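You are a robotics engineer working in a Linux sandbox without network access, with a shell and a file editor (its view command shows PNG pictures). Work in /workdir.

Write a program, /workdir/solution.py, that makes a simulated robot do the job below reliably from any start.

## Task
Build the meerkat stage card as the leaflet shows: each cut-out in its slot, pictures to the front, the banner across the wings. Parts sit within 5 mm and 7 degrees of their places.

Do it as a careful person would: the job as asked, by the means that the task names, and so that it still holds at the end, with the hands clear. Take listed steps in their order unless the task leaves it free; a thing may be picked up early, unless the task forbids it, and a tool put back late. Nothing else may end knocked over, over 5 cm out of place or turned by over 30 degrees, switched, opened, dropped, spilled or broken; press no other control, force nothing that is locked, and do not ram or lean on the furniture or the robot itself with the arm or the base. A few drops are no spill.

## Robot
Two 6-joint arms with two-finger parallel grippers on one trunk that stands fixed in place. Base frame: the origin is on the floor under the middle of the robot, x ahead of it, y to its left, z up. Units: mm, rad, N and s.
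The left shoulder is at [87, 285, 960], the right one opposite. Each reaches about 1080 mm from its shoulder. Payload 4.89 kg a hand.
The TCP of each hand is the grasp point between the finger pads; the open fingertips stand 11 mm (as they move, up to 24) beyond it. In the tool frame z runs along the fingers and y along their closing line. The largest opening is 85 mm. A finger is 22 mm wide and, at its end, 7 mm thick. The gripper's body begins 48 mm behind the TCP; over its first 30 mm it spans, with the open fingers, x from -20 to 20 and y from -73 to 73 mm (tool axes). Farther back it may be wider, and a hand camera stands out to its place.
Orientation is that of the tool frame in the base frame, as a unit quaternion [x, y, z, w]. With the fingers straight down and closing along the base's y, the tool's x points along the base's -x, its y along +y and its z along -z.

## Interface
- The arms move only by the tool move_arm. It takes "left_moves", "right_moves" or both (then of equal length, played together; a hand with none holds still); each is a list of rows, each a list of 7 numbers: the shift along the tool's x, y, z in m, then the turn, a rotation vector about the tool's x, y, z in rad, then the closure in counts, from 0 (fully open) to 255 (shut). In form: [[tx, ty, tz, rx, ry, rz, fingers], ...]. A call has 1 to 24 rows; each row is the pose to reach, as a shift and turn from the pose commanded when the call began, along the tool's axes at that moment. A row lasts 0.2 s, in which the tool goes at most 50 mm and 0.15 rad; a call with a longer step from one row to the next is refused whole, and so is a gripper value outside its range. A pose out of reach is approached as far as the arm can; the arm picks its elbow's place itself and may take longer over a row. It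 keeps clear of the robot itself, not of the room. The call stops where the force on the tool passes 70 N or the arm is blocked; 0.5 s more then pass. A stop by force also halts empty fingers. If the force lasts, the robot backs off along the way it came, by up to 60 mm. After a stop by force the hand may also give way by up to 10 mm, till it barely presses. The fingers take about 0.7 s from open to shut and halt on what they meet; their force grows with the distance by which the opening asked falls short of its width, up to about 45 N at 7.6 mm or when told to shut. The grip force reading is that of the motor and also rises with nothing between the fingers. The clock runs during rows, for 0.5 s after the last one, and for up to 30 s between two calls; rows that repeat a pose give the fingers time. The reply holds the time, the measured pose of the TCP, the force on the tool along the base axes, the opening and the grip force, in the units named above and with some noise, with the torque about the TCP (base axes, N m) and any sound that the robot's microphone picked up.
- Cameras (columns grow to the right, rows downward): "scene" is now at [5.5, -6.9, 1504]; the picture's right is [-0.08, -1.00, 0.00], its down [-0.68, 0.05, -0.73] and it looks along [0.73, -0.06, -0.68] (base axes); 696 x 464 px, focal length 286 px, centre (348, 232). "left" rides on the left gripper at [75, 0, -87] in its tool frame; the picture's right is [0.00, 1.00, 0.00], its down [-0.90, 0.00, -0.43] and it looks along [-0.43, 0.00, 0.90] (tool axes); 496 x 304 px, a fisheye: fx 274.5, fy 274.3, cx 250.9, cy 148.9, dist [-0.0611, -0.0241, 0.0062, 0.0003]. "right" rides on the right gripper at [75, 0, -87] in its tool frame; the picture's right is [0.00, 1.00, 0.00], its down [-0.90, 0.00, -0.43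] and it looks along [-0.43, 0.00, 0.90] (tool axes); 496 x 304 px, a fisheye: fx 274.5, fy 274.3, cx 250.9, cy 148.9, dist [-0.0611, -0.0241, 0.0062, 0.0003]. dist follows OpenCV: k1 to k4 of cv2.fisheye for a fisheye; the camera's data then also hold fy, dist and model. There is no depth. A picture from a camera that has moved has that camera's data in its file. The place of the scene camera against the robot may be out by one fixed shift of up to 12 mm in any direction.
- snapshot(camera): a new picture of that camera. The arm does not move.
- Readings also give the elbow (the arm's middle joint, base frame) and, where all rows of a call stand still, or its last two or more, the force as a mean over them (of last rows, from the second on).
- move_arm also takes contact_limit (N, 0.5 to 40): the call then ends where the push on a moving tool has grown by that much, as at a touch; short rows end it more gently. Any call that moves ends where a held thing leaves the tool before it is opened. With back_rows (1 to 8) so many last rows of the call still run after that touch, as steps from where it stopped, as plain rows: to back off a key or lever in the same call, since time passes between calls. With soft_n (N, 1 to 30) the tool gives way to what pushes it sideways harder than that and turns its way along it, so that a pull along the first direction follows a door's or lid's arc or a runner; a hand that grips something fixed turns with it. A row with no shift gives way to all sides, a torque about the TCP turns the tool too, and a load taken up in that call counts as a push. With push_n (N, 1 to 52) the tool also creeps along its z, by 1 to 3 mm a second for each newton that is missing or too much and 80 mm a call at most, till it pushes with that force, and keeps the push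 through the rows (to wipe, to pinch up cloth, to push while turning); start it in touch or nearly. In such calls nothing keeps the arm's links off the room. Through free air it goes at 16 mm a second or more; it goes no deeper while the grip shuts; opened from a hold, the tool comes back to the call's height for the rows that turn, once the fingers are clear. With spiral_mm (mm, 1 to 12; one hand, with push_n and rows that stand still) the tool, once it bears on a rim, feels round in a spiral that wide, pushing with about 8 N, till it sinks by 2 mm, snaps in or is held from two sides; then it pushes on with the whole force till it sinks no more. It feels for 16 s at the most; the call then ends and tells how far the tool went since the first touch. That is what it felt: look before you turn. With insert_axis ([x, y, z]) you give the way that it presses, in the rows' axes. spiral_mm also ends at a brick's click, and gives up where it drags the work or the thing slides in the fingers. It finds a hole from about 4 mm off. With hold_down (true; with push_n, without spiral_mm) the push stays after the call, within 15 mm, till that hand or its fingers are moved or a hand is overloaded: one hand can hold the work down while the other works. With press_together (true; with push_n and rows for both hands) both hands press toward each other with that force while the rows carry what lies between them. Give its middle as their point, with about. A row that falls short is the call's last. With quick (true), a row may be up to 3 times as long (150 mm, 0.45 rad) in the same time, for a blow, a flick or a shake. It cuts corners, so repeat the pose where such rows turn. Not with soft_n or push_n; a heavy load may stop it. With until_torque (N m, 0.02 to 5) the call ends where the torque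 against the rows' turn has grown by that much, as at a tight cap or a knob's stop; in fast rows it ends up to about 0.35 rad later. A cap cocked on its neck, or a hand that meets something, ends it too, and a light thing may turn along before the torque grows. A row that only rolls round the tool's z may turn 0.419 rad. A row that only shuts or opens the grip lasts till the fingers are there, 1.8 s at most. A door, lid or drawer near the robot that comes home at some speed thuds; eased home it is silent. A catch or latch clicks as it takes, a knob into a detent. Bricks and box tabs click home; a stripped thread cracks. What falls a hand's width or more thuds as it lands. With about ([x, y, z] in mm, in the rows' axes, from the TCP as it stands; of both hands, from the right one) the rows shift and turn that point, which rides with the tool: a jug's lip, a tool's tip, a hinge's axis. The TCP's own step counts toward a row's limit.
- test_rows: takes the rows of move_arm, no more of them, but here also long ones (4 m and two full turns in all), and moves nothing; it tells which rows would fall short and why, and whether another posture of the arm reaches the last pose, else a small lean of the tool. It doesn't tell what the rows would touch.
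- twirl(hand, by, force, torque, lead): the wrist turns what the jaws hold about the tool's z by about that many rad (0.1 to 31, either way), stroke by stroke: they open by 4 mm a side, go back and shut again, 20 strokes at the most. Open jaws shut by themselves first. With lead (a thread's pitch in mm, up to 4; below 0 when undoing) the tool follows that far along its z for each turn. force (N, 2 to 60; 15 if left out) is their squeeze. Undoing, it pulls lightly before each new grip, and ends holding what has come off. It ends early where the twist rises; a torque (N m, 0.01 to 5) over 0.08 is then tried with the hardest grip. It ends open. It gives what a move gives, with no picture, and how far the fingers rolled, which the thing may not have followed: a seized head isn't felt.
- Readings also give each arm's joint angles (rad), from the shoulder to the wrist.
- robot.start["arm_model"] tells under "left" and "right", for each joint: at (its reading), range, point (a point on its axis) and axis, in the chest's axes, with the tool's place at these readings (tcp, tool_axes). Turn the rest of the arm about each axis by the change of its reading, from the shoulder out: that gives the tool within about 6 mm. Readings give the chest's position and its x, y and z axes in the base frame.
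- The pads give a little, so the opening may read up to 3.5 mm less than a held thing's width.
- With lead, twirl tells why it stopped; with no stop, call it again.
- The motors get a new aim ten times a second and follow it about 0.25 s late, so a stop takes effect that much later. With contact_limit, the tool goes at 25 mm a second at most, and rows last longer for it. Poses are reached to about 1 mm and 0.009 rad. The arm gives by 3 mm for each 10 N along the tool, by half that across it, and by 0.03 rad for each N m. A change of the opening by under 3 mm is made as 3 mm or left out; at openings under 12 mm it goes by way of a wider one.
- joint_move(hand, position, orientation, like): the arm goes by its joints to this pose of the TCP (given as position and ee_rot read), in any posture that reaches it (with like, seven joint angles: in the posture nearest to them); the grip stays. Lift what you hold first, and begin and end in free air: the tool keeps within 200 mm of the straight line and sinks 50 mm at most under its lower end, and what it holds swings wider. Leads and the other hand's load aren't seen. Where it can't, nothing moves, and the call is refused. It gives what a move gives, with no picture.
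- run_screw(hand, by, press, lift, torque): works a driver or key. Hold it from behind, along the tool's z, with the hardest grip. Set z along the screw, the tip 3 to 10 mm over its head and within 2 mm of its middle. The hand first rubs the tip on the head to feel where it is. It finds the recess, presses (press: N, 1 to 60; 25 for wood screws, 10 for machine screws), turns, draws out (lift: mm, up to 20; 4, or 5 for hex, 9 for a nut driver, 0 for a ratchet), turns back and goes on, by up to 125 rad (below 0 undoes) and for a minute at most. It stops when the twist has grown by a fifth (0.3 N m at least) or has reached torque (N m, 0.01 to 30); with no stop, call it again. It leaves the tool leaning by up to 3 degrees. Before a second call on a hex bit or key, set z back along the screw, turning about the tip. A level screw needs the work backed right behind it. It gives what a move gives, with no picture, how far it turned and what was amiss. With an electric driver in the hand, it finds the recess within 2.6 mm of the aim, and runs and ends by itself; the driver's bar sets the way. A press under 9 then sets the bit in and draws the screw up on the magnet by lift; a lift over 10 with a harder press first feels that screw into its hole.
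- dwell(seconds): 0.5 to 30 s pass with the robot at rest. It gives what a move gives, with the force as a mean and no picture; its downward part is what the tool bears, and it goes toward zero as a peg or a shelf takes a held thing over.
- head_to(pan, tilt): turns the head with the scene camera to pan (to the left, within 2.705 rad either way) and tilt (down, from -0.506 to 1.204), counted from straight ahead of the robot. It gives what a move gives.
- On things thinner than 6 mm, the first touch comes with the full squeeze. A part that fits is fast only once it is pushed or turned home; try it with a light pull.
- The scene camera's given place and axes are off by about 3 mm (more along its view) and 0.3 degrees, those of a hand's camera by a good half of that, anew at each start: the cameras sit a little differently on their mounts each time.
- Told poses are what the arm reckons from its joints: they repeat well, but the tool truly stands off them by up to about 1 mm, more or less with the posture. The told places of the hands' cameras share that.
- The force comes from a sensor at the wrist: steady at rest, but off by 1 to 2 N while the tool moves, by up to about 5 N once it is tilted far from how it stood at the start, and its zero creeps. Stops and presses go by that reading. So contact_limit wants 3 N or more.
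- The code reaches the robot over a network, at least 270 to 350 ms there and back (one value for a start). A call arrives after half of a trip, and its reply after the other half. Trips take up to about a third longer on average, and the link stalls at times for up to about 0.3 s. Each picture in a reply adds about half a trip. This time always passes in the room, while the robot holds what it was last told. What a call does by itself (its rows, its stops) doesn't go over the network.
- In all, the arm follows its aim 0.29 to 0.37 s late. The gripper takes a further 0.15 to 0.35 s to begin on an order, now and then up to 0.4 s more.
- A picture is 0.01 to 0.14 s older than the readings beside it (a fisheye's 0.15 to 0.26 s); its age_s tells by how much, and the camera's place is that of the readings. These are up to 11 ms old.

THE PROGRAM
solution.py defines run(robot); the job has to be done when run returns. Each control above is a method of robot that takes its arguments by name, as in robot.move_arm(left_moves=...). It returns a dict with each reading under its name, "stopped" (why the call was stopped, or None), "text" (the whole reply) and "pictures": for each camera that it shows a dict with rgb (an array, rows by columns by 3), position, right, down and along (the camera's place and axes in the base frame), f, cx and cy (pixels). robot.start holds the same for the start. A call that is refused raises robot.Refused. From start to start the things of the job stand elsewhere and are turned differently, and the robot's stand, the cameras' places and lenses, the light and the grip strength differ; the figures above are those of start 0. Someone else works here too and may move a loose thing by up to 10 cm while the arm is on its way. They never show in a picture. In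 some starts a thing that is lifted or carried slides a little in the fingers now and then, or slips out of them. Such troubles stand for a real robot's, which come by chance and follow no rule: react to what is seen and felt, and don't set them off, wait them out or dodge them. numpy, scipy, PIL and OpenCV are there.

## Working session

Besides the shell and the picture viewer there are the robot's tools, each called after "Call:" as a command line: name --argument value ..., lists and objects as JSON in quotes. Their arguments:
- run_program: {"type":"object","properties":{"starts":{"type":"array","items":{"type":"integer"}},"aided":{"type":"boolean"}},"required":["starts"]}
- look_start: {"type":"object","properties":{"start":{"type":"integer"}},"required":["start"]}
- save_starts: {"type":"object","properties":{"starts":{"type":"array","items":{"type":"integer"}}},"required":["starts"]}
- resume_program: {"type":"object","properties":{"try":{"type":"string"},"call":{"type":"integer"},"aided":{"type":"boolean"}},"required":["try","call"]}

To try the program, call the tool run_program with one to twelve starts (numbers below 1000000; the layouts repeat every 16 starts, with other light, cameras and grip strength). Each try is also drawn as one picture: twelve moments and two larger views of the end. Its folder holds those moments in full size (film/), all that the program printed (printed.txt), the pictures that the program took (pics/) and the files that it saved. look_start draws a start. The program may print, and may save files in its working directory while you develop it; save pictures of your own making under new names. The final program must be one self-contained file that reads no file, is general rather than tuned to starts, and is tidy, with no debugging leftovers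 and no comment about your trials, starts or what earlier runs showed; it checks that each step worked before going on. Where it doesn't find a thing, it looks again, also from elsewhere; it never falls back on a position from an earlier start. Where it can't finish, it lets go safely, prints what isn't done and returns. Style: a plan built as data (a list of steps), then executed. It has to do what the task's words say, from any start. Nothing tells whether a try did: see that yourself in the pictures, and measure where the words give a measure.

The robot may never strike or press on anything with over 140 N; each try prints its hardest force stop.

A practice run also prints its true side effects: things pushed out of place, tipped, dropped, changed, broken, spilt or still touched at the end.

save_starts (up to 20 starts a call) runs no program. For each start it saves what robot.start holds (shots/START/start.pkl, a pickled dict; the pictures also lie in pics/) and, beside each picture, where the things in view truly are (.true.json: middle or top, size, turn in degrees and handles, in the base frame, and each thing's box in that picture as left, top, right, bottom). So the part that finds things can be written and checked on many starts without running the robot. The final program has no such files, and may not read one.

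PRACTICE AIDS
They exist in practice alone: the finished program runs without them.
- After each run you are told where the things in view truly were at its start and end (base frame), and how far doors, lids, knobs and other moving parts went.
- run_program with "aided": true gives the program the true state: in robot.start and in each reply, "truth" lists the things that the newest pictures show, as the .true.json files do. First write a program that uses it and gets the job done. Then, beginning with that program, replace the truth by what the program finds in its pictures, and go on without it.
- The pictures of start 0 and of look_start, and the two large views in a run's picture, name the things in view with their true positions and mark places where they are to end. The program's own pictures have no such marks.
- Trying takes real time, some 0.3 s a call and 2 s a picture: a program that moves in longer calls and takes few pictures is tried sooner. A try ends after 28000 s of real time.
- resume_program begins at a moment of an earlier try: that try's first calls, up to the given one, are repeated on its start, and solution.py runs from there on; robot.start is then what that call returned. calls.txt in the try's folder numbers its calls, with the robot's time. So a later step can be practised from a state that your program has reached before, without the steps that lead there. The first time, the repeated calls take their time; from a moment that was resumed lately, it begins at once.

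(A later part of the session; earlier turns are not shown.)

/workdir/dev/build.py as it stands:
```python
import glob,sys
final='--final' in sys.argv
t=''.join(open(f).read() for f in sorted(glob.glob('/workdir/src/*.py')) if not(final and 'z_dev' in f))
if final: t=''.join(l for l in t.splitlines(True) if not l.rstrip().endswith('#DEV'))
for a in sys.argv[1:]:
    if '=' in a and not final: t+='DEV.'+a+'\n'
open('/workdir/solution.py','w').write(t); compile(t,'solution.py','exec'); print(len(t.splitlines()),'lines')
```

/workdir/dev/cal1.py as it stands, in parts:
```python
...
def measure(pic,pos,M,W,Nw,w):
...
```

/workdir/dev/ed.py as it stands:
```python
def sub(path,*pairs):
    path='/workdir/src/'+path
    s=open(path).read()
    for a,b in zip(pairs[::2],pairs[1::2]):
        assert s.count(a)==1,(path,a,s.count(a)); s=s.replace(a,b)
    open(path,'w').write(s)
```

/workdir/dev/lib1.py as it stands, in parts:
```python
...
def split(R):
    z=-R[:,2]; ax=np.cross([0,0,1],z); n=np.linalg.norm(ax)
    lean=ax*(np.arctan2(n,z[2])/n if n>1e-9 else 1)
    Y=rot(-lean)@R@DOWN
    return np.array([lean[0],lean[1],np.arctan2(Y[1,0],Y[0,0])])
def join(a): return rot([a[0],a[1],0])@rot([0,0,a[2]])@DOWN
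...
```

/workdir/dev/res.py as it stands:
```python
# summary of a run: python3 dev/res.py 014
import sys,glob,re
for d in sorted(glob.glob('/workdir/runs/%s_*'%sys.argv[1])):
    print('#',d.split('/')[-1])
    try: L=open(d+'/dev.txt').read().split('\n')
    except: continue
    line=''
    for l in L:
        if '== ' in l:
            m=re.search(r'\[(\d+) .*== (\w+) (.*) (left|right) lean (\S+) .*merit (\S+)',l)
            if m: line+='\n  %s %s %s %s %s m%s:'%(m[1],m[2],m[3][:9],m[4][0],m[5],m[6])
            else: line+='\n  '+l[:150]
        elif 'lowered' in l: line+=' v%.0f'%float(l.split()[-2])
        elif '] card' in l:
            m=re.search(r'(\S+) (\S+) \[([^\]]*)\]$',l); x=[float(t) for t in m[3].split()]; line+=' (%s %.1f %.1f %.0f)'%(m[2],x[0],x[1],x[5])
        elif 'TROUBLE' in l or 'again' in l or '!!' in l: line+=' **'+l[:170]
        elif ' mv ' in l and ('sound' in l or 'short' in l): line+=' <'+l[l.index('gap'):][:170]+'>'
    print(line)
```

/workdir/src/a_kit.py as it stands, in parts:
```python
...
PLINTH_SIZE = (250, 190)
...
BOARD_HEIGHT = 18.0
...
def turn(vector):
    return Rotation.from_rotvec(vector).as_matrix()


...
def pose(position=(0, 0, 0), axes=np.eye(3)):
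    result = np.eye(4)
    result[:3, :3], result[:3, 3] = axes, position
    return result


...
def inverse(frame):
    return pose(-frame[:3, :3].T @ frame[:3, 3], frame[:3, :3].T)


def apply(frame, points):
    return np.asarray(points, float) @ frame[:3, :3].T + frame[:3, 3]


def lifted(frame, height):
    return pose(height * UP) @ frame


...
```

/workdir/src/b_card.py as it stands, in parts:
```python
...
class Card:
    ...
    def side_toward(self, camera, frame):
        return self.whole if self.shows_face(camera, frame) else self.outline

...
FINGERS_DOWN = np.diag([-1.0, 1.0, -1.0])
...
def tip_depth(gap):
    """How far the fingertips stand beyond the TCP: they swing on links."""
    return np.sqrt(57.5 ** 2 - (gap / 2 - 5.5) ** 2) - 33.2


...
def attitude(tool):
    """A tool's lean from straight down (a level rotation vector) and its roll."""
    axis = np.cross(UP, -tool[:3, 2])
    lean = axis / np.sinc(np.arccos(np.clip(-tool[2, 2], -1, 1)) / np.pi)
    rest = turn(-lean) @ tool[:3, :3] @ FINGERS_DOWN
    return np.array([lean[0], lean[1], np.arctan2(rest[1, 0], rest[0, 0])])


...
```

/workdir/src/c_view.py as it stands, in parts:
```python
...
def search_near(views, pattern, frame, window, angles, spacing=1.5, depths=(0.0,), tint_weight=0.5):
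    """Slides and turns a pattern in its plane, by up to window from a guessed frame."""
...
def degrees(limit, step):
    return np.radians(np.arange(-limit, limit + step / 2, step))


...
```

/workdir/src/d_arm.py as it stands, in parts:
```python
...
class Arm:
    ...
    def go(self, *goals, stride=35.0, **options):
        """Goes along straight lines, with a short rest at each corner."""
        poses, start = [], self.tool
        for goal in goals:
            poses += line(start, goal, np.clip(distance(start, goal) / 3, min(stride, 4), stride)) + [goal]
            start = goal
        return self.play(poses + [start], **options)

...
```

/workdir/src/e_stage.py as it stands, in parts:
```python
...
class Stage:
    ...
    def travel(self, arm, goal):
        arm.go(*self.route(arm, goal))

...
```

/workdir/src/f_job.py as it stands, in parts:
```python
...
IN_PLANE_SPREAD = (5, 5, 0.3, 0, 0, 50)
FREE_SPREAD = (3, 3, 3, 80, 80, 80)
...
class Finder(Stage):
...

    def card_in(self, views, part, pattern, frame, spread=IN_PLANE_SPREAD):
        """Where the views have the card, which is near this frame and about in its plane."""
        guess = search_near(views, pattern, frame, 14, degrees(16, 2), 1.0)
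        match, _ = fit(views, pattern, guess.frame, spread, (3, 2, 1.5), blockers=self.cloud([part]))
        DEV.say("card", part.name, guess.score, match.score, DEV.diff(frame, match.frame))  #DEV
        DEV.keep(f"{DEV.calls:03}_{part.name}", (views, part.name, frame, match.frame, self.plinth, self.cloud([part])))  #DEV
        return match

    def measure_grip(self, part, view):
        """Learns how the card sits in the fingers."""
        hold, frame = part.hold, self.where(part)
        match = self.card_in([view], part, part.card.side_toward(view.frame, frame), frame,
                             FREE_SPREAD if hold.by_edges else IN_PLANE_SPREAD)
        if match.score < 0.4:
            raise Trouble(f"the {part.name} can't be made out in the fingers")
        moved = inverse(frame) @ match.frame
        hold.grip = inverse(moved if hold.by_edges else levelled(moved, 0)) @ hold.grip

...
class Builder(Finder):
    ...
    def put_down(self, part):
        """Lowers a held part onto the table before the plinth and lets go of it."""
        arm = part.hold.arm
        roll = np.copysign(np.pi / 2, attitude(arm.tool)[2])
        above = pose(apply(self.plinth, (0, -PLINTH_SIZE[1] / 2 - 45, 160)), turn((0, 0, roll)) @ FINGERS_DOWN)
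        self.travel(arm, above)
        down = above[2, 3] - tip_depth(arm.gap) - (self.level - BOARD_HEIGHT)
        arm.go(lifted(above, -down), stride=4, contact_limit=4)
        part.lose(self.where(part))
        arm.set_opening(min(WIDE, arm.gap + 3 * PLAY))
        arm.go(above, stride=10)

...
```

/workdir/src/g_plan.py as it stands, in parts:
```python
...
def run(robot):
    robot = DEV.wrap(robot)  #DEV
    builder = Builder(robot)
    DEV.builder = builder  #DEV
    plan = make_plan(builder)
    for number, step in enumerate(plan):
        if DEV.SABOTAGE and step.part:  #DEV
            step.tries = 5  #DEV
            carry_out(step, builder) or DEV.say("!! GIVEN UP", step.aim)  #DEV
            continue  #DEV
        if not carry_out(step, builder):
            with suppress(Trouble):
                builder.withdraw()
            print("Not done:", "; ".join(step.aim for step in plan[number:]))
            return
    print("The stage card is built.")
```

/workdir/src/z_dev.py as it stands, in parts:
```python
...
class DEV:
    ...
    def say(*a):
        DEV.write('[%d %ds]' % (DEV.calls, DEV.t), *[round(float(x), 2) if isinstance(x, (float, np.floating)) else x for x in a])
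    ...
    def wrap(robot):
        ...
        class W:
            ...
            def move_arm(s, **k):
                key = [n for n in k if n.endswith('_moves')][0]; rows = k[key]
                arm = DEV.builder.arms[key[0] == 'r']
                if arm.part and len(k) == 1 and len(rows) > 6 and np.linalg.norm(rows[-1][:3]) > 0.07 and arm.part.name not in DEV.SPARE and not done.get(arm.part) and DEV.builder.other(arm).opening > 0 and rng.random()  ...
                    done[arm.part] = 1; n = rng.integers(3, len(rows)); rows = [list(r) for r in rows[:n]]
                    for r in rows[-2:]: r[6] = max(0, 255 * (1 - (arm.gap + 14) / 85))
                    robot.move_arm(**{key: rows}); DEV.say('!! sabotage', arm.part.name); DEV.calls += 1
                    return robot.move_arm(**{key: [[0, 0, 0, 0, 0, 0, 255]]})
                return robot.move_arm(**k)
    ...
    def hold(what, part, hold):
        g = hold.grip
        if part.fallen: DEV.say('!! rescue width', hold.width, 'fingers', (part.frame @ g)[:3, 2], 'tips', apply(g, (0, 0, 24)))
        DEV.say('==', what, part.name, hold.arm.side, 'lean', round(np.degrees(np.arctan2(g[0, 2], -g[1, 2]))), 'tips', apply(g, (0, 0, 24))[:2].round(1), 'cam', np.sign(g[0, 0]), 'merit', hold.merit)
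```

Call:
run_program --starts '[64,69,70,73]' --aided true

```text
start 64: the program crashed; ended at 789 s after 265 calls; force stops 0; side effects: stage wing1 is still touched; picture: runs/020_start64/film.png
truly, at the start (base frame, mm): sky panel middle [915.0, 275.0, 807.0], turned -90.0 degrees; sun cut-out middle [860.0, 235.0, 800.0], turned -90.0 degrees; high dune cut-out middle [805.0, -335.0, 777.0], turned -90.0 degrees; low dune cut-out middle [750.0, 230.0, 772.0], turned -90.0 degrees; tree cut-out middle [860.0, -240.0, 793.0], turned -90.0 degrees; termite mound cut-out middle [805.0, 275.0, 781.0], turned -90.0 degrees; trotting meerkat cut-out middle [750.0, 330.0, 777.0], turned -90.0 degrees; standing meerkat cut-out middle [805.0, 337.0, 790.0], turned -90.0 degrees; meerkat pup cut-out middle [695.0, 213.0, 771.0], turned -90.0 degrees; grass cut-out middle [695.0, 335.0, 762.0], turned -90.0 degrees; grass cut-out middle [805.0, -225.0, 762.0], turned -90.0 degrees; boulder cut-out middle [695.0, 275.0, 762.0], turned -90.0 degrees; aloe cut-out middle [805.0, 213.0, 768.0], turned -90.0 degrees; purple wing middle [860.0, 335.0, 811.0], turned -90.0 degrees; purple wing middle [860.0, -350.0, 811.0], turned -90.0 degrees; greeting banner middle [750.0, -295.0, 763.0], turned -90.0 degrees
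truly, at the end (base frame, mm): sky panel middle [656.0, 449.0, 803.0], turned 180.0 degrees; sun cut-out middle [860.0, 235.0, 800.0], turned -90.0 degrees; high dune cut-out middle [842.0, 48.0, 777.0], turned -90.0 degrees; low dune cut-out middle [750.0, 230.0, 772.0], turned -90.0 degrees; tree cut-out middle [860.0, -240.0, 793.0], turned -90.0 degrees; termite mound cut-out middle [805.0, 275.0, 781.0], turned -90.0 degrees; trotting meerkat cut-out middle [750.0, 330.0, 777.0], turned -90.0 degrees; standing meerkat cut-out middle [805.0, 337.0, 790.0], turned -90.0 degrees; meerkat pup cut-out middle [695.0, 213.0, 771.0], turned -90.0 degrees; grass cut-out middle [695.0, 335.0, 762.0], turned -90.0 degrees; grass cut-out middle [713.0, -230.0, 752.0], turned 102.0 degrees; boulder cut-out middle [695.0, 275.0, 762.0], turned -90.0 degrees; aloe cut-out middle [805.0, 213.0, 768.0], turned -90.0 degrees; purple wing middle [860.0, 335.0, 811.0], turned -90.0 degrees; purple wing middle [605.0, -454.0, 788.0], turned -176.0 degrees; greeting banner middle [750.0, -295.0, 763.0], turned -90.0 degrees
nding meerkat: the left hand has no free way
set up the standing meerkat: the left hand has no free way
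set up the standing meerkat: the left hand has no free way
set up the standing meerkat: the left hand has no free way
set up the standing meerkat: the left hand has no free way
set up the boulder: the left hand has no free way
set up the boulder: the left hand has no free way
set up the boulder: the left hand has no free way
set up the boulder: the left hand has no free way
set up the boulder: the left hand has no free way
set up the aloe: the left hand has no free way
set up the aloe: the left hand has no free way
set up the aloe: the left hand has no free way
set up the aloe: the left hand has no free way
set up the aloe: the left hand has no free way
set up the grass: the left hand has no free way
set up the grass: the left hand has no free way
set up the grass: the left hand has no free way
set up the grass: the left hand has no free way
set up the grass: the left hand has no free way
set up the grass: the left hand has no free way
set up the grass: the left hand has no free way
set up the grass: the left hand has no free way
set up the grass: the left hand has no free way
set up the grass: the left hand has no free way
set up the wing: the left hand has no free way
set up the wing: the left hand has no free way
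set up the wing: the left hand has no free way
set up the wing: the left hand has no free way
set up the wing: the left hand has no free way
set up the wing: the left hand has no free way
Traceback (most recent call last):
  File "solution.py", line 1696, in run
    carry_out(step, builder) or DEV.say("!! GIVEN UP", step.aim)  #DEV
    ~~~~~~~~~^^^^^^^^^^^^^^^
  File "solution.py", line 1678, in carry_out
    action()
    ~~~~~~^^
  File "solution.py", line 1538, in pass_on
    DEV.hold("pass", part, taker)  #DEV
    ~~~~~~~~^^^^^^^^^^^^^^^^^^^^^
  File "solution.py", line 1760, in hold
    if part.fallen: DEV.say('!! rescue width', hold.width, 'fingers', (part.frame @ g)[:3, 2], 'tips', apply(g, (0, 0, 24)))
                                                                       ~~~~~~~~~~~^~~
ValueError: matmul: Input operand 0 does not have enough dimensions (has 0, gufunc core with signature (n?,k),(k,m?)->(n?,m?) requires 1)

start 69: the program crashed; ended at 306 s after 123 calls; force stops 0; side effects: stage dune is still touched; picture: runs/020_start69/film.png
truly, at the start (base frame, mm): sky panel middle [915.0, 325.0, 807.0], turned -90.0 degrees; sun cut-out middle [860.0, 285.0, 800.0], turned -90.0 degrees; high dune cut-out middle [805.0, -285.0, 777.0], turned -90.0 degrees; low dune cut-out middle [750.0, 280.0, 772.0], turned -90.0 degrees; tree cut-out middle [860.0, -190.0, 793.0], turned -90.0 degrees; termite mound cut-out middle [805.0, 325.0, 781.0], turned -90.0 degrees; trotting meerkat cut-out middle [750.0, 380.0, 777.0], turned -90.0 degrees; standing meerkat cut-out middle [805.0, 387.0, 790.0], turned -90.0 degrees; meerkat pup cut-out middle [695.0, 263.0, 771.0], turned -90.0 degrees; grass cut-out middle [695.0, 385.0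, 762.0], turned -90.0 degrees; grass cut-out middle [805.0, -175.0, 762.0], turned -90.0 degrees; boulder cut-out middle [695.0, 325.0, 762.0], turned -90.0 degrees; aloe cut-out middle [805.0, 263.0, 768.0], turned -90.0 degrees; purple wing middle [860.0, 385.0, 811.0], turned -90.0 degrees; purple wing middle [860.0, -300.0, 811.0], turned -90.0 degrees; greeting banner middle [750.0, -245.0, 763.0], turned -90.0 degrees
truly, at the end (base frame, mm): sky panel middle [898.0, 50.0, 807.0], turned -90.0 degrees; sun cut-out middle [870.0, 2.0, 800.0], turned -90.0 degrees; high dune cut-out middle [804.0, 71.0, 784.0], turned -90.0 degrees; low dune cut-out middle [750.0, 280.0, 772.0], turned -90.0 degrees; tree cut-out middle [860.0, -190.0, 793.0], turned -90.0 degrees; termite mound cut-out middle [805.0, 325.0, 781.0], turned -90.0 degrees; trotting meerkat cut-out middle [750.0, 380.0, 777.0], turned -90.0 degrees; standing meerkat cut-out middle [805.0, 387.0, 790.0], turned -90.0 degrees; meerkat pup cut-out middle [695.0, 263.0, 771.0], turned -90.0 degrees; grass cut-out middle [695.0, 385.0, 762.0], turned -90.0 degrees; grass cut-out middle [805.0, -175.0, 762.0], turned -90.0 degrees; boulder cut-out middle [695.0, 325.0, 762.0], turned -90.0 degrees; aloe cut-out middle [805.0, 263.0, 768.0], turned -90.0 degrees; purple wing middle [860.0, 385.0, 811.0], turned -90.0 degrees; greeting banner middle [750.0, -245.0, 763.0], turned -90.0 degrees; slotted plinth middle [820.0, 50.0, 749.0], turned -90.0 degrees
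set up the high dune: the high dune slipped out of the fingers
Traceback (most recent call last):
  File "solution.py", line 1696, in run
    carry_out(step, builder) or DEV.say("!! GIVEN UP", step.aim)  #DEV
    ~~~~~~~~~^^^^^^^^^^^^^^^
  File "solution.py", line 1678, in carry_out
    action()
    ~~~~~~^^
  File "solution.py", line 1538, in pass_on
    DEV.hold("pass", part, taker)  #DEV
    ~~~~~~~~^^^^^^^^^^^^^^^^^^^^^
  File "solution.py", line 1760, in hold
    if part.fallen: DEV.say('!! rescue width', hold.width, 'fingers', (part.frame @ g)[:3, 2], 'tips', apply(g, (0, 0, 24)))
                                                                       ~~~~~~~~~~~^~~
ValueError: matmul: Input operand 0 does not have enough dimensions (has 0, gufunc core with signature (n?,k),(k,m?)->(n?,m?) requires 1)

start 70: the program crashed; ended at 335 s after 131 calls; force stops 0; side effects: stage sun is still touched; picture: runs/020_start70/film.png
truly, at the start (base frame, mm): sky panel middle [915.0, 225.0, 807.0], turned -90.0 degrees; sun cut-out middle [860.0, 185.0, 800.0], turned -90.0 degrees; high dune cut-out middle [805.0, -385.0, 777.0], turned -90.0 degrees; low dune cut-out middle [750.0, 180.0, 772.0], turned -90.0 degrees; tree cut-out middle [860.0, -290.0, 793.0], turned -90.0 degrees; termite mound cut-out middle [805.0, 225.0, 781.0], turned -90.0 degrees; trotting meerkat cut-out middle [750.0, 280.0, 777.0], turned -90.0 degrees; standing meerkat cut-out middle [805.0, 287.0, 790.0], turned -90.0 degrees; meerkat pup cut-out middle [695.0, 163.0, 771.0], turned -90.0 degrees; grass cut-out middle [695.0, 285.0, 762.0], turned -90.0 degrees; grass cut-out middle [805.0, -275.0, 762.0], turned -90.0 degrees; boulder cut-out middle [695.0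, 225.0, 762.0], turned -90.0 degrees; aloe cut-out middle [805.0, 163.0, 768.0], turned -90.0 degrees; purple wing middle [860.0, 285.0, 811.0], turned -90.0 degrees; purple wing middle [860.0, -400.0, 811.0], turned -90.0 degrees; greeting banner middle [750.0, -345.0, 763.0], turned -90.0 degrees
truly, at the end (base frame, mm): sky panel middle [898.0, -50.0, 807.0], turned -90.0 degrees; sun cut-out middle [862.0, 89.0, 846.0], turned -90.0 degrees; high dune cut-out middle [805.0, -385.0, 777.0], turned -90.0 degrees; low dune cut-out middle [750.0, 180.0, 772.0], turned -90.0 degrees; tree cut-out middle [860.0, -290.0, 793.0], turned -90.0 degrees; termite mound cut-out middle [805.0, 225.0, 781.0], turned -90.0 degrees; trotting meerkat cut-out middle [750.0, 280.0, 777.0], turned -90.0 degrees; standing meerkat cut-out middle [805.0, 287.0, 790.0], turned -90.0 degrees; meerkat pup cut-out middle [695.0, 163.0, 771.0], turned -90.0 degrees; grass cut-out middle [695.0, 285.0, 762.0], turned -90.0 degrees; grass cut-out middle [805.0, -275.0, 762.0], turned -90.0 degrees; boulder cut-out middle [695.0, 225.0, 762.0], turned -90.0 degrees; aloe cut-out middle [805.0, 163.0, 768.0], turned -90.0 degrees; purple wing middle [860.0, 285.0, 811.0], turned -90.0 degrees; purple wing middle [860.0, -400.0, 811.0], turned -90.0 degrees; greeting banner middle [750.0, -345.0, 763.0], turned -90.0 degrees
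set up the sun: the sun slipped out of the fingers
Traceback (most recent call last):
  File "solution.py", line 1696, in run
    carry_out(step, builder) or DEV.say("!! GIVEN UP", step.aim)  #DEV
    ~~~~~~~~~^^^^^^^^^^^^^^^
  File "solution.py", line 1678, in carry_out
    action()
    ~~~~~~^^
  File "solution.py", line 1538, in pass_on
    DEV.hold("pass", part, taker)  #DEV
    ~~~~~~~~^^^^^^^^^^^^^^^^^^^^^
  File "solution.py", line 1760, in hold
    if part.fallen: DEV.say('!! rescue width', hold.width, 'fingers', (part.frame @ g)[:3, 2], 'tips', apply(g, (0, 0, 24)))
                                                                       ~~~~~~~~~~~^~~
ValueError: matmul: Input operand 0 does not have enough dimensions (has 0, gufunc core with signature (n?,k),(k,m?)->(n?,m?) requires 1)

start 73: the program crashed; ended at 686 s after 304 calls; force stops 0; side effects: stage tree is still touched; picture: runs/020_start73/film.png
truly, at the start (base frame, mm): sky panel middle [965.0, 275.0, 807.0], turned -90.0 degrees; sun cut-out middle [910.0, 235.0, 800.0], turned -90.0 degrees; high dune cut-out middle [855.0, -335.0, 777.0], turned -90.0 degrees; low dune cut-out middle [800.0, 230.0, 772.0], turned -90.0 degrees; tree cut-out middle [910.0, -240.0, 793.0], turned -90.0 degrees; termite mound cut-out middle [855.0, 275.0, 781.0], turned -90.0 degrees; trotting meerkat cut-out middle [800.0, 330.0, 777.0], turned -90.0 degrees; standing meerkat cut-out middle [855.0, 337.0, 790.0], turned -90.0 degrees; meerkat pup cut-out middle [745.0, 213.0, 771.0], turned -90.0 degrees; grass cut-out middle [745.0, 335.0, 762.0], turned -90.0 degrees; grass cut-out middle [855.0, -225.0, 762.0], turned -90.0 degrees; boulder cut-out middle [745.0, 275.0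, 762.0], turned -90.0 degrees; aloe cut-out middle [855.0, 213.0, 768.0], turned -90.0 degrees; purple wing middle [910.0, 335.0, 811.0], turned -90.0 degrees; purple wing middle [910.0, -350.0, 811.0], turned -90.0 degrees; greeting banner middle [800.0, -295.0, 763.0], turned -90.0 degrees
truly, at the end (base frame, mm): sky panel middle [952.0, 150.0, 759.0], turned -119.0 degrees; sun cut-out middle [920.0, -48.0, 800.0], turned -90.0 degrees; high dune cut-out middle [892.0, 47.0, 779.0], turned -90.0 degrees; low dune cut-out middle [892.0, -48.0, 772.0], turned -90.0 degrees; tree cut-out middle [850.0, -191.0, 788.0], turned -81.0 degrees; termite mound cut-out middle [864.0, -67.0, 781.0], turned -90.0 degrees; trotting meerkat cut-out middle [800.0, 330.0, 777.0], turned -90.0 degrees; standing meerkat cut-out middle [855.0, 337.0, 790.0], turned -90.0 degrees; meerkat pup cut-out middle [745.0, 213.0, 771.0], turned -90.0 degrees; grass cut-out middle [745.0, 335.0, 762.0], turned -90.0 degrees; grass cut-out middle [855.0, -225.0, 762.0], turned -90.0 degrees; boulder cut-out middle [745.0, 275.0, 762.0], turned -90.0 degrees; aloe cut-out middle [855.0, 213.0, 768.0], turned -90.0 degrees; purple wing middle [910.0, 335.0, 811.0], turned -90.0 degrees; purple wing middle [910.0, -350.0, 811.0], turned -90.0 degrees; greeting banner middle [800.0, -295.0, 763.0], turned -90.0 degrees
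set up the sky: the sky slipped out of the fingers
set up the sky: the fingers can't get at the sky where it lies
set up the sky: the fingers can't get at the sky where it lies
set up the sky: the fingers can't get at the sky where it lies
set up the sky: the fingers can't get at the sky where it lies
set up the high dune: the high dune doesn't go into its slot
set up the high dune: the high dune doesn't go into its slot
set up the tree: the tree slipped out of the fingers
Traceback (most recent call last):
  File "solution.py", line 1696, in run
    carry_out(step, builder) or DEV.say("!! GIVEN UP", step.aim)  #DEV
    ~~~~~~~~~^^^^^^^^^^^^^^^
  File "solution.py", line 1678, in carry_out
    action()
    ~~~~~~^^
  File "solution.py", line 1538, in pass_on
    DEV.hold("pass", part, taker)  #DEV
    ~~~~~~~~^^^^^^^^^^^^^^^^^^^^^
  File "solution.py", line 1760, in hold
    if part.fallen: DEV.say('!! rescue width', hold.width, 'fingers', (part.frame @ g)[:3, 2], 'tips', apply(g, (0, 0, 24)))
                                                                       ~~~~~~~~~~~^~~
ValueError: matmul: Input operand 0 does not have enough dimensions (has 0, gufunc core with signature (n?,k),(k,m?)->(n?,m?) requires 1)
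```

```bash
cd /workdir && sed -i "s/if part.fallen: DEV.say('!! rescue/if part.fallen and what == 'take': DEV.say('!! rescue/" src/z_dev.py && python3 dev/res.py 020 | sed 's/\(\*\*\[[0-9]* [0-9]*s\] TROUBLE the left hand has no free way \)\+/ NOWAY.. /g' | cut -c1-900 | head -50
```

```text
# 020_start64

  51 take sky l 30 m-0.2: **[57 128s] !! sabotage sky **[59 133s] TROUBLE the left arm did not get through: it fell short (0.18 -39.9 -15.0 -67) **[63 139s] TROUBLE the sky can't be made out in the fingers (0.41 0.4 -17.2 -69) (0.13 -37.6 1.0 -4) **[71 155s] TROUBLE the sky can't be made out in the fingers (0.17 -37.3 0.9 -4) **[76 166s] TROUBLE the sky can't be made out in the fingers (0.22 -36.3 -0.4 2) **[81 179s] TROUBLE the sky can't be made out in the fingers **[82 185s] !! GIVEN UP set up the sky **[82 185s] TROUBLE there is no way to bring the sun to its place **[82 185s] TROUBLE there is no way to bring the sun to its place **[82 185s] TROUBLE there is no way to bring the sun to its place **[82 185s] TROUBLE there is no way to bring the sun to its place **[82 185s] TROUBLE there is no way to bring the sun to its place **[82 185s] !! GIVEN UP set up the sun
  82 take high dune r -40 m-0.59:  NOWAY.. (0.86 0.7 0.1 24) v15 v15 v2 (0.98 0.2 0.8 1)
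  104 take low dune l 10 m0.22: **[106 279s] TROUBLE the left hand has no free way
  106 take low dune l 10 m0.22: **[106 279s] TROUBLE the left hand has no free way
  106 take low dune l 10 m0.22: **[106 279s] TROUBLE the left hand has no free way
  106 take low dune l 10 m0.22: **[106 279s] TROUBLE the left hand has no free way
  106 take low dune l 10 m0.22:  NOWAY.. **[106 279s] !! GIVEN UP set up the low dune
  106 take termite m l 0 m0.13: **[106 279s] TROUBLE the left hand has no free way
  106 take termite m l 0 m0.13: **[106 279s] TROUBLE the left hand has no free way
  106 take termite m l 0 m0.13: **[106 279s] TROUBLE the left hand has no free way
  106 take termite m l 0 m0.13: **[106 279s] TROUBLE the left hand has no free way
  106 take termite m l 0 m0.13:  NOWAY.. **[106 279s] !! GIVEN UP set up the termite mound
  106 take tree l 50 m-3.27: **[106 279s] TROUBLE the left hand has no free way
  106 take tree l 50 m-3.27: **[106 279s] TROUBLE the left hand has no free way
  106 take tree l 50 m-3.27: **[106 279s] TROUBLE the left hand has no free way
  106 take tree l 50 m-3.27: **[106 279s] TROUBLE the left hand has no free way
  106 take tree l 50 m-3.27:  NOWAY.. **[106 279s] !! GIVEN UP set up the tree
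  106 take trotting  l 50 m-0.57: **[106 279s] TROUBLE the left hand has no free way
  106 take trotting  l 50 m-0.57: **[106 279s] TROUBLE the left hand has no free way
  106 take trotting  l 50 m-0.57: **[106 279s] TROUBLE the left hand has no free way
  106 take trotting  l 50 m-0.57: **[106 279s] TROUBLE the left hand has no free way
  106 take trotting  l 50 m-0.57:  NOWAY.. **[106 279s] !! GIVEN UP set up the trotting meerkat
  106 take meerkat p l 0 m0.77: **[106 279s] TROUBLE the left hand has no free way
  106 take meerkat p l 0 m0.77: **[106 279s] TROUBLE the left hand has no free way
  106 take meerkat p l 0 m0.77: **[106 279s] TROUBLE the left hand has no free way
  106 take meerkat p l 0 m0.77: **[106 279s] TROUBLE the left hand has no free way
  106 take meerkat p l 0 m0.77:  NOWAY.. **[106 279s] !! GIVEN UP set up the meerkat pup
  106 take standing  l -10 m-0.02: **[106 279s] TROUBLE the left hand has no free way
  106 take standing  l -10 m-0.02: **[106 279s] TROUBLE the left hand has no free way
  106 take standing  l -10 m-0.02: **[106 279s] TROUBLE the left hand has no free way
  106 take standing  l -10 m-0.02: **[106 279s] TROUBLE the left hand has no free way
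  106 take standing  l -10 m-0.02:  NOWAY.. **[106 279s] !! GIVEN UP set up the standing meerkat
  106 take boulder l 10 m-3.2: **[106 279s] TROUBLE the left hand has no free way
  106 take boulder l 10 m-3.2: **[106 279s] TROUBLE the left hand has no free way
  106 take boulder l 10 m-3.2: **[106 279s] TROUBLE the left hand has no free way
  106 take boulder l 10 m-3.2: **[106 279s] TROUBLE the left hand has no free way
  106 take boulder l 10 m-3.2:  NOWAY.. **[106 279s] !! GIVEN UP set up the boulder
  106 take aloe l -20 m-0.14: **[106 279s] TROUBLE the left hand has no free way
  106 take aloe l -20 m-0.14: **[106 279s] TROUBLE the left hand has no free way
  106 take aloe l -20 m-0.14: **[106 279s] TROUBLE the left hand has no free way
  106 take aloe l -20 m-0.14: **[106 279s] TROUBLE the left hand has no free way
  106 take aloe l -20 m-0.14:  NOWAY.. **[106 279s] !! GIVEN UP set up the aloe
  106 take grass l 40 m-2.38: **[106 279s] TROUBLE the left hand has no free way
  106 take grass l 40 m-2.38: **[106 279s] TROUBLE the left hand has no free way
  106 take grass l 40 m-2.38: **[106 279s] TROUBLE the left hand has no free way
  106 take grass l 40 m-2.38: **[106 279s] TROUBLE the left hand has no free way
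  106 take grass l 40 m-2.38:  NOWAY.. **[106 279s] !! GIVEN UP set up the grass
  106 take grass r 10 m-1.9:  NOWAY.. **[117 352s] !! sabotage grass (0.13 5.0 3.1 -7) (0.22 5.2 -3.0 -42) **[133 391s] !! guess 0.76 0.85 [ 712.19 -228.79  752.69] [-0.18 -0.59  0.78] **[145 422s] !! guess 0.76 0.88 [ 712.34 -228.79  752.57] [-0.15 -0.58  0.8 ] **[145 422s] !! true [[[695.0, 335.0, 762.0], -90.0, 0], [[713.0, -230.0, 752.0], 102.0, 128]] **[145 422s] !! rescue width 42.0 fingers [ 0.6   0.02 -0.8 ] tips [ 0.    2.   -0.98]
```

```bash
cd /workdir && cat > dev/res.py <<'E'
# summary of a run: python3 dev/res.py 014 [all]  (only parts with events unless 'all')
import sys,glob,re
for d in sorted(glob.glob('/workdir/runs/%s*'%sys.argv[1])):
    try: L=open(d+'/dev.txt').read().split('\n')
    except: continue
    lines=[''];last=None;name=None
    for l in L:
        if '== ' in l:
            m=re.search(r'\[(\d+) .*== (\w+) (.*) (left|right) lean (\S+) .*merit (\S+)',l)
            if m[3]!=name: lines.append('\n  '+m[3][:9]+':'); name=m[3]
            t=' <%s %s %s %s>'%(m[1],m[2],m[4][0],m[5])
            if not lines[-1].endswith(t): lines[-1]+=t
        elif 'lowered' in l: lines[-1]+=' v%.0f'%float(l.split()[-2])
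        elif '] card' in l:
            m=re.search(r'(\S+) (\S+) \[([^\]]*)\]$',l); x=[float(t) for t in m[3].split()]; lines[-1]+=' (%s %.0f %.0f %.0f)'%(m[2],x[0],x[1],x[5])
        elif 'TROUBLE' in l or 'again' in l or '!!' in l:
            t=re.sub(r'\s+',' ',re.sub(r'^\[.*?\] ','',l)).replace('TROUBLE the ','T:').replace('!! ','')
            t=re.sub(r'(\d\d+)\.\d*',r'\1',t)
            if t!=last: lines[-1]+=' **'+l.split()[0][1:]+' '+t[:120]
            last=t
        elif ' mv ' in l and ('sound' in l or 'blocked' in l): lines[-1]+=' {'+l[l.index('gap'):][:130]+'}'
    print('#',d.split('/')[-1],[l for l in L if l.startswith('[')][-1].split(']')[0],''.join(l[:1500] for l in lines if '**' in l or '{' in l or 'all' in sys.argv))
E
python3 dev/res.py 020 | grep -v "take l .*no free way" | cut -c1-1200; sed -n '/== take sky/,/GIVEN/p' runs/020_start64/dev.txt | cut -c1-200 | head -24
```

```text
# 020_start64 [256 765s 
  sky: <51 take l 30> **57 sabotage sky **59 T:left arm did not get through: it fell short (0.18 -40 -15 -67) **63 T:sky can't be made out in the fingers (0.41 0 -17 -69) (0.13 -38 1 -4) (0.17 -37 1 -4) (0.22 -36 -0 2) **82 GIVEN UP set up the sky **82 TROUBLE there is no way to bring the sun to its place **82 GIVEN UP set up the sun
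  high dune: <82 take r -40> **90 T:left hand has no free way (0.86 1 0 24) v15 v15 v2 (0.98 0 1 1)
  low dune: <104 take l 10> <106 take l 10> **106 GIVEN UP set up the low dune
# 020_start69 [113 272s 
  high dune: <80 take l 40> **85 sabotage high dune **87 T:high dune slipped out of the fingers (0.1 17 -1 -9) **101 guess 0.46 0.85 [804 71 759] [-0. -0. -1.] **113 guess 0.49 0.91 [804 71 759] [-0. -0. -1.] **113 true [[[803, 72, 759], -89, 90]] **113 rescue width 65 fingers [ 0. 0. -1.] tips [-7. 18 7.1 ] <113 take r 180>
# 020_start70 [123 307s 
  sun: <66 take l 30> **71 sabotage sun **73 T:sun slipped out of the fingers (0.15 -2 -4 302) (0.24 3 0 182) **87 guess 0.4 0.66 [862 89 794 ] [0. 1. 0.03] **99 guess 0.37 0.66 [862 89 793 ] [0.01 1. 0.02] **99 true [[[863, 89, 795], -90, 0]] (0.08 -25 6 87) (0.33 7 2 -190) **111 guess 0.42 0.77 [861 89 794 ] [0. 1. 0.02] **123 guess 0.41 0.66 [862 89 794 ] [0.01 1. 0.02] **123 true [[[863, 89, 795], -90, 0]] **123 rescue width 3.0 fingers [-0.02 -0.01 -1. ] tips [-13 78 0. ] <123 take l 0>
# 020_start73 [295 660s 
  sky: <51 take l 50> **57 sabotage sky **59 T:sky slipped out of the fingers (0.18 -34 6 -12) (0.32 3 21 0) **73 guess 0.59 0.96 [946 143 760] [ 0. -0. -1.] **85 guess 0.63 0.96 [946 143 760] [-0. -0. -1.] **85 true [[[946, 144, 759], -120, 90]] **85 T:fingers can't get at the sky where it lies **85 GIVEN UP set up the sky
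  high dune: <99 take r -20> (0.94 0 1 1) v17 v17 v17 v17 v17 v17 v17 v17 v17 v17 v17 v17 v17 v17 v17 v17 v17 v17 v17 v17 v17 v17 v17 v17 **159 T:high dune doesn't go into its slot (1.0 -0 1 -16) v17 v18 v18 v17 v17 v18 v17 v17 v17 v17 v17 v17 v18 v17 v17 v16 v16 v16 v16 v16 v15 v16 v15 v14 (0.84 -2 1 -12) v15 v4 v4 v2 (0.82 0 2 -42)
  tree: <261 take r -20> **267 sabotage tree **269 T:tree slipped out of the fingers (0.34 10 -13 -247) **283 guess 0.49 0.81 [ 850 -191 760] [-0. -0. -1.] **295 guess 0.48 0.83 [ 850 -191 760] [ 0. 0. -1.] **295 true [[[851, -191, 759], -81, 90]] **295 rescue width 50 fingers [ 0. -0. -1.] tips [14 51 2.79] <295 take r 180>
[51 110s] == take sky left lean 30 tips [-2.6 95.5] cam 1.0 merit -0.2
      mv r 9 [ 559.9 -449.9 1050.1] err [-0.1  0.2  0.2 -2.   6.  -2. ] f [-0.4  0.  -0.7] gap 85.1  
      mv l 1 [ 559.5  449.6 1049.2] err [ 0.  -0.2  0.   0.   0.   0. ] f [-0.8  0.3 -0.3] gap 13.2  
      mv l 19 [917.4 291.  903.3] err [ 0.7  1.  -0.4 -1.2 -2.5 -0.6] f [-0.9  1.9  1. ] gap 13.2  
      mv l 8 [917.2 290.1 873.7] err [ 0.5  0.1  0.  -1.2 -2.5 -0.6] f [-0.5  2.1  0.3] gap 13.2 {'contact_limit': 8} 
      mv l 1 [916.9 290.  873.9] err [-0.3 -0.1  0.2  8.6  4.6  6.1] f [-1.7  1.8  0.8] gap 3.3  
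      mv l 7 [916.6 290.5 903.9] err [-0.3  0.5  0.   0.4 -5.8  0.1] f [-0.2  2.1 -0.2] gap 2.9  
[57 128s] !! sabotage sky
      mv l 10 [904.8 118.8 904.6] err [  6.2 103.2   0.7   1.4   1.4   1. ] f [-0.5  1.7  0.2] gap 3.3  
[59 133s] TROUBLE the left arm did not get through: it fell short
      mv l 5 [898.7  15.5 904.9] err [ 0.1 -0.1  1.  -1.7  1.  -0.3] f [-0.7  2.7  2.8] gap 2.9  
      mv r 19 [835.8   1.1 855.5] err [ 1.3  0.1  2.4  0.8 -4.8 -1.9] f [-0.1  0.2  0.1] gap 85.1  
[62 139s] plinth 0.92 [ 0.22  0.16  0.26 -0.35  0.4   1.24]
[63 139s] plinth 0.88 [ 0.2   0.05  0.17 -0.91 -0.38  1.42]
[63 139s] card sky 0.47 0.18 [-39.89 -14.98   0.    -0.     0.   -66.69]
[63 139s] TROUBLE the sky can't be made out in the fingers
      mv r 19 [ 559.8 -449.8 1049.6] err [-0.2  0.3 -0.3  0.  -2.   2. ] f [ 0.3 -0.5 -0.7] gap 85.1  
      mv l 3 [898.6  15.4 904.8] err [-0.1 -0.1  0.6 -4.5  0.3 -2.9] f [-0.8  2.1  3.6] gap 2.9  
      mv r 17 [778.9   0.2 919.5] err [ 1.4 -0.7 -0.2  1.9  5.5  0.5] f [-0.2 -0.3 -0.8] gap 85.1  
[67 151s] plinth 0.97 [-0.03 -0.09  0.23 -0.29  0.53  0.08]
[68 151s] plinth 0.91 [-0.07  0.22  0.1   0.08 -0.05 -0.14]
[68 151s] card sky 0.55 0.41 [  0.41 -17.18   0.02  -0.     0.   -68.86]
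      mv l 5 [898.5  25.2 918.6] err [-0.1  0.2 -1.4  0.8  1.   4.1] f [-0.5  1.9  0.2] gap 2.9  
[70 155s] plinth 0.82 [-0.01 -0.27  0.34 -0.16 -0.24  0.21]
```

```bash
cd /workdir && sed -n '/^\[81 179s\] TROUBLE/,/take high dune/p' runs/020_start64/dev.txt | cut -c1-200 | head -8;  sed -n '/take high dune/,/lowered/p' runs/020_start64/dev.txt | cut -c1-160 | head -22; sed -n '/^\[145 422s\] == /,$p' runs/020_start64/dev.txt | cut -c1-170 | grep -v "GIVEN\|== take.*left" | head -20
```

```text
[81 179s] TROUBLE the sky can't be made out in the fingers
      mv r 17 [ 560.1 -450.4 1048.3] err [ 0.1 -0.3 -1.6  0.  -6.   4. ] f [ 0.2 -0.1 -1.1] gap 85.1  
[82 185s] !! GIVEN UP set up the sky
[82 185s] TROUBLE there is no way to bring the sun to its place
[82 185s] TROUBLE there is no way to bring the sun to its place
[82 185s] TROUBLE there is no way to bring the sun to its place
[82 185s] TROUBLE there is no way to bring the sun to its place
[82 185s] TROUBLE there is no way to bring the sun to its place
[82 185s] == take high dune right lean -40 tips [ 5.1 17.9] cam -1.0 merit -0.59
      mv l 23 [ 559.5  450.1 1048.2] err [-0.5  0.2 -1.7  0.   2.  -4. ] f [ 0.   0.6 -0.9] gap 2.9  
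      mv r 1 [ 560.1 -450.4 1048.5] err [0.  0.  0.2 0.  0.  0. ] f [ 0.5 -0.3 -0.4] gap 13.6  
      mv r 20 [ 805.2 -354.5  823.8] err [-0.2 -0.3  0.  -1.1  5.4 -1.6] f [ 0.4  0.1 -0.3] gap 13.6  
      mv r 9 [ 805.6 -354.6  793.4] err [ 0.2 -0.4 -0.4 -2.5 -2.2 -1.3] f [ 1.1  0.  -0.3] gap 13.6 {'contact_limit': 8} 
      mv r 1 [ 804.3 -354.6  793.5] err [-1.3  0.   0.1  1.3  4.   1.4] f [-3.2  0.1  0.2] gap 3.3  
      mv r 7 [ 805.4 -354.3  823.6] err [ 1.1  0.3  0.1 -1.3 -4.  -1.4] f [ 1.1  0.6 -1. ] gap 2.9  
      mv r 18 [842.2  28.9 825.8] err [-0.2  0.4  1.7  3.  -0.2 -0.5] f [ 0.3  0.1 -0.4] gap 2.9  
      mv l 1 [ 559.8  450.  1048.9] err [ 0.3 -0.1  0.7 -0.  -6.   2. ] f [-0.9  0.1  0.4] gap 84.7  
[90 236s] TROUBLE the left hand has no free way
      mv r 20 [ 560.5 -450.8 1048.9] err [ 0.5 -0.7 -1.   4.   0.  -4. ] f [ 0.1  0.7 -0.9] gap 2.9  
      mv r 20 [839.7  28.7 823. ] err [-2.7  0.2 -1.1 -0.1  1.   4.5] f [ 0.8  0.2 -0.9] gap 2.9  
      mv l 15 [672.4  49.1 953.5] err [ 0.4  0.1 -0.5  0.5  1.1 -1.9] f [-1.   3.1  0.8] gap 84.7  
[94 254s] plinth 1.0 [-0.12  0.31 -0.17 -0.13  0.62 -0.33]
[95 254s] plinth 0.94 [-0.01 -0.18  0.36  1.07  0.62 -0.84]
[95 254s] card high dune 0.81 0.86 [ 0.72  0.14 -0.02 -0.   -0.   24.32]
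      mv r 5 [843.1  28.5 810.6] err [ 0.4  0.1  0.4 -0.4  0.4 -1.5] f [ 0.1  0.4 -0.5] gap 2.9  
      mv r 18 [843.1  28.6 808.4] err [ 0.   0.1 16.7 -1.3 -0.3 -3.1] f [0.7 0.4 0.4] gap 2.9 {'contact_limit': 3} stopped in row 5 (right hand): the force on t
[97 259s]   lowered to 15.21 0.4
      mv r 11 [ 559.8 -449.9 1050.5] err [-0.2  0.2  0.6 -2.   0.  -4. ] f [ 0.5 -0.3 -1. ] gap 85.1  
      mv l 1 [ 559.8  450.  1050. ] err [-0.2  0.1  0.   0.   0.   0. ] f [-0.9  0.1 -0.2] gap 51.9  
[147 434s] TROUBLE the left hand has no free way
[147 434s] !! rescue width 42.26 fingers [ 0.6   0.02 -0.8 ] tips [-4.39 -3.04 -1.03]
      mv l 1 [ 559.8  450.  1050. ] err [0. 0. 0. 0. 0. 0.] f [-0.6  0.3  0. ] gap 51.9  
[148 441s] TROUBLE the left hand has no free way
      mv l 1 [ 559.8  450.  1050. ] err [0. 0. 0. 0. 0. 0.] f [-0.5  0.  -0.1] gap 12.8  
[149 450s] TROUBLE the left hand has no free way
[149 450s] TROUBLE the left hand has no free way
[149 450s] TROUBLE the left hand has no free way
[149 450s] TROUBLE the left hand has no free way
[149 450s] TROUBLE the left hand has no free way
[149 450s] == take wing right lean 0 tips [  1.  100.2] cam 1.0 merit 0.77
      mv r 1 [ 559.8 -449.8 1050.4] err [ 0.   0.1 -0.1  0.   0.   0. ] f [ 0.1 -0.3 -1.2] gap 12.8  
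      mv r 15 [ 859.9 -349.4  910.5] err [-0.4  0.5 -1.  -2.6  3.3 -0.8] f [ 0.3 -0.3 -0.8] gap 12.8  
      mv r 8 [ 860.1 -349.4  882.3] err [-0.2  0.5  0.8  5.9 -5.2 -0.8] f [-0.5 -0.2 -0.6] gap 12.8 {'contact_limit': 8} 
      mv r 1 [ 859.9 -349.4  882.4] err [-0.2  0.   0.1 -1.4  4.2  0. ] f [-1.2 -0.4 -0.4] gap 2.9  
      mv r 7 [ 860.2 -349.4  912.1] err [ 0.3  0.  -0.3  1.4 -4.2 -0. ] f [ 0.1 -0.6 -0.6] gap 2.9  
      mv r 15 [ 755.7 -109.5  911.1] err [-0.1 -0.5 -0.5 -4.6  1.9  7.8] f [ 0.2 -0.8 -0.5] gap 2.9  
      mv l 1 [ 559.8  450.  1050. ] err [0. 0. 0. 0. 0. 0.] f [-0.7 -0.7  0.9] gap 85.1  
```

```bash
cd /workdir && python3 - <<'E'
exec(open('dev/ed.py').read())
sub('f_job.py',
'''    def card_in(self, views, part, pattern, frame, spread=IN_PLANE_SPREAD):
        """Where the views have the card, which is near this frame and about in its plane."""
        guess = search_near(views, pattern, frame, 14, degrees(16, 2), 1.0)
''','''    def card_in(self, views, part, pattern, frame, spread=IN_PLANE_SPREAD, window=14):
        """Where the views have the card, which is about in the plane of this frame and within window of it."""
        guess = search_near(views, pattern, frame, window, degrees(window + 2, 2), 1.0)
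''',
'''        match = self.card_in([view], part, part.card.side_toward(view.frame, frame), frame,
                             FREE_SPREAD if hold.by_edges else IN_PLANE_SPREAD)
''','''        measure = partial(self.card_in, [view], part, part.card.side_toward(view.frame, frame), frame,
                          FREE_SPREAD if hold.by_edges else IN_PLANE_SPREAD)
        match = measure()
        if match.score < 0.6:
            match = max(match, measure(window=50), key=lambda match: match.score)
''',
'''        arm = part.hold.arm
        roll = np.copysign(np.pi / 2, attitude(arm.tool)[2])
        above = pose(apply(self.plinth, (0, -PLINTH_SIZE[1] / 2 - 45, 160)), turn((0, 0, roll)) @ FINGERS_DOWN)
        self.travel(arm, above)
        down = above[2, 3] - tip_depth(arm.gap) - (self.level - BOARD_HEIGHT)
        arm.go(lifted(above, -down), stride=4, contact_limit=4)
''','''        arm = part.hold.arm
        above = pose(apply(self.plinth, (0, -PLINTH_SIZE[1] / 2 - 50, 0)),
                     turn((0, 0, attitude(arm.tool)[2])) @ FINGERS_DOWN)
        lowest = apply(above @ inverse(part.hold.grip), part.card.cloud)[:, 2].min()
        above = lifted(above, self.level + 50 - lowest)
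        self.travel(arm, above)
        arm.go(lifted(above, -90), stride=4, contact_limit=4)
''')
sub('g_plan.py','''            continue  #DEV
''','''            if not step.part.hold: continue  #DEV
            return  #DEV
''')
sub('z_dev.py','n = rng.integers(3, len(rows))','n = min(rng.integers(3, len(rows), 2))',
'''                    robot.move_arm(**{key: rows}); DEV.say(''','''                    rows += rows[-1:]
                    robot.move_arm(**{key: rows}); DEV.say(''')
E
python3 dev/build.py SABOTAGE=0.3 "SPARE=('sky',)"
```

```text
1769 lines
```

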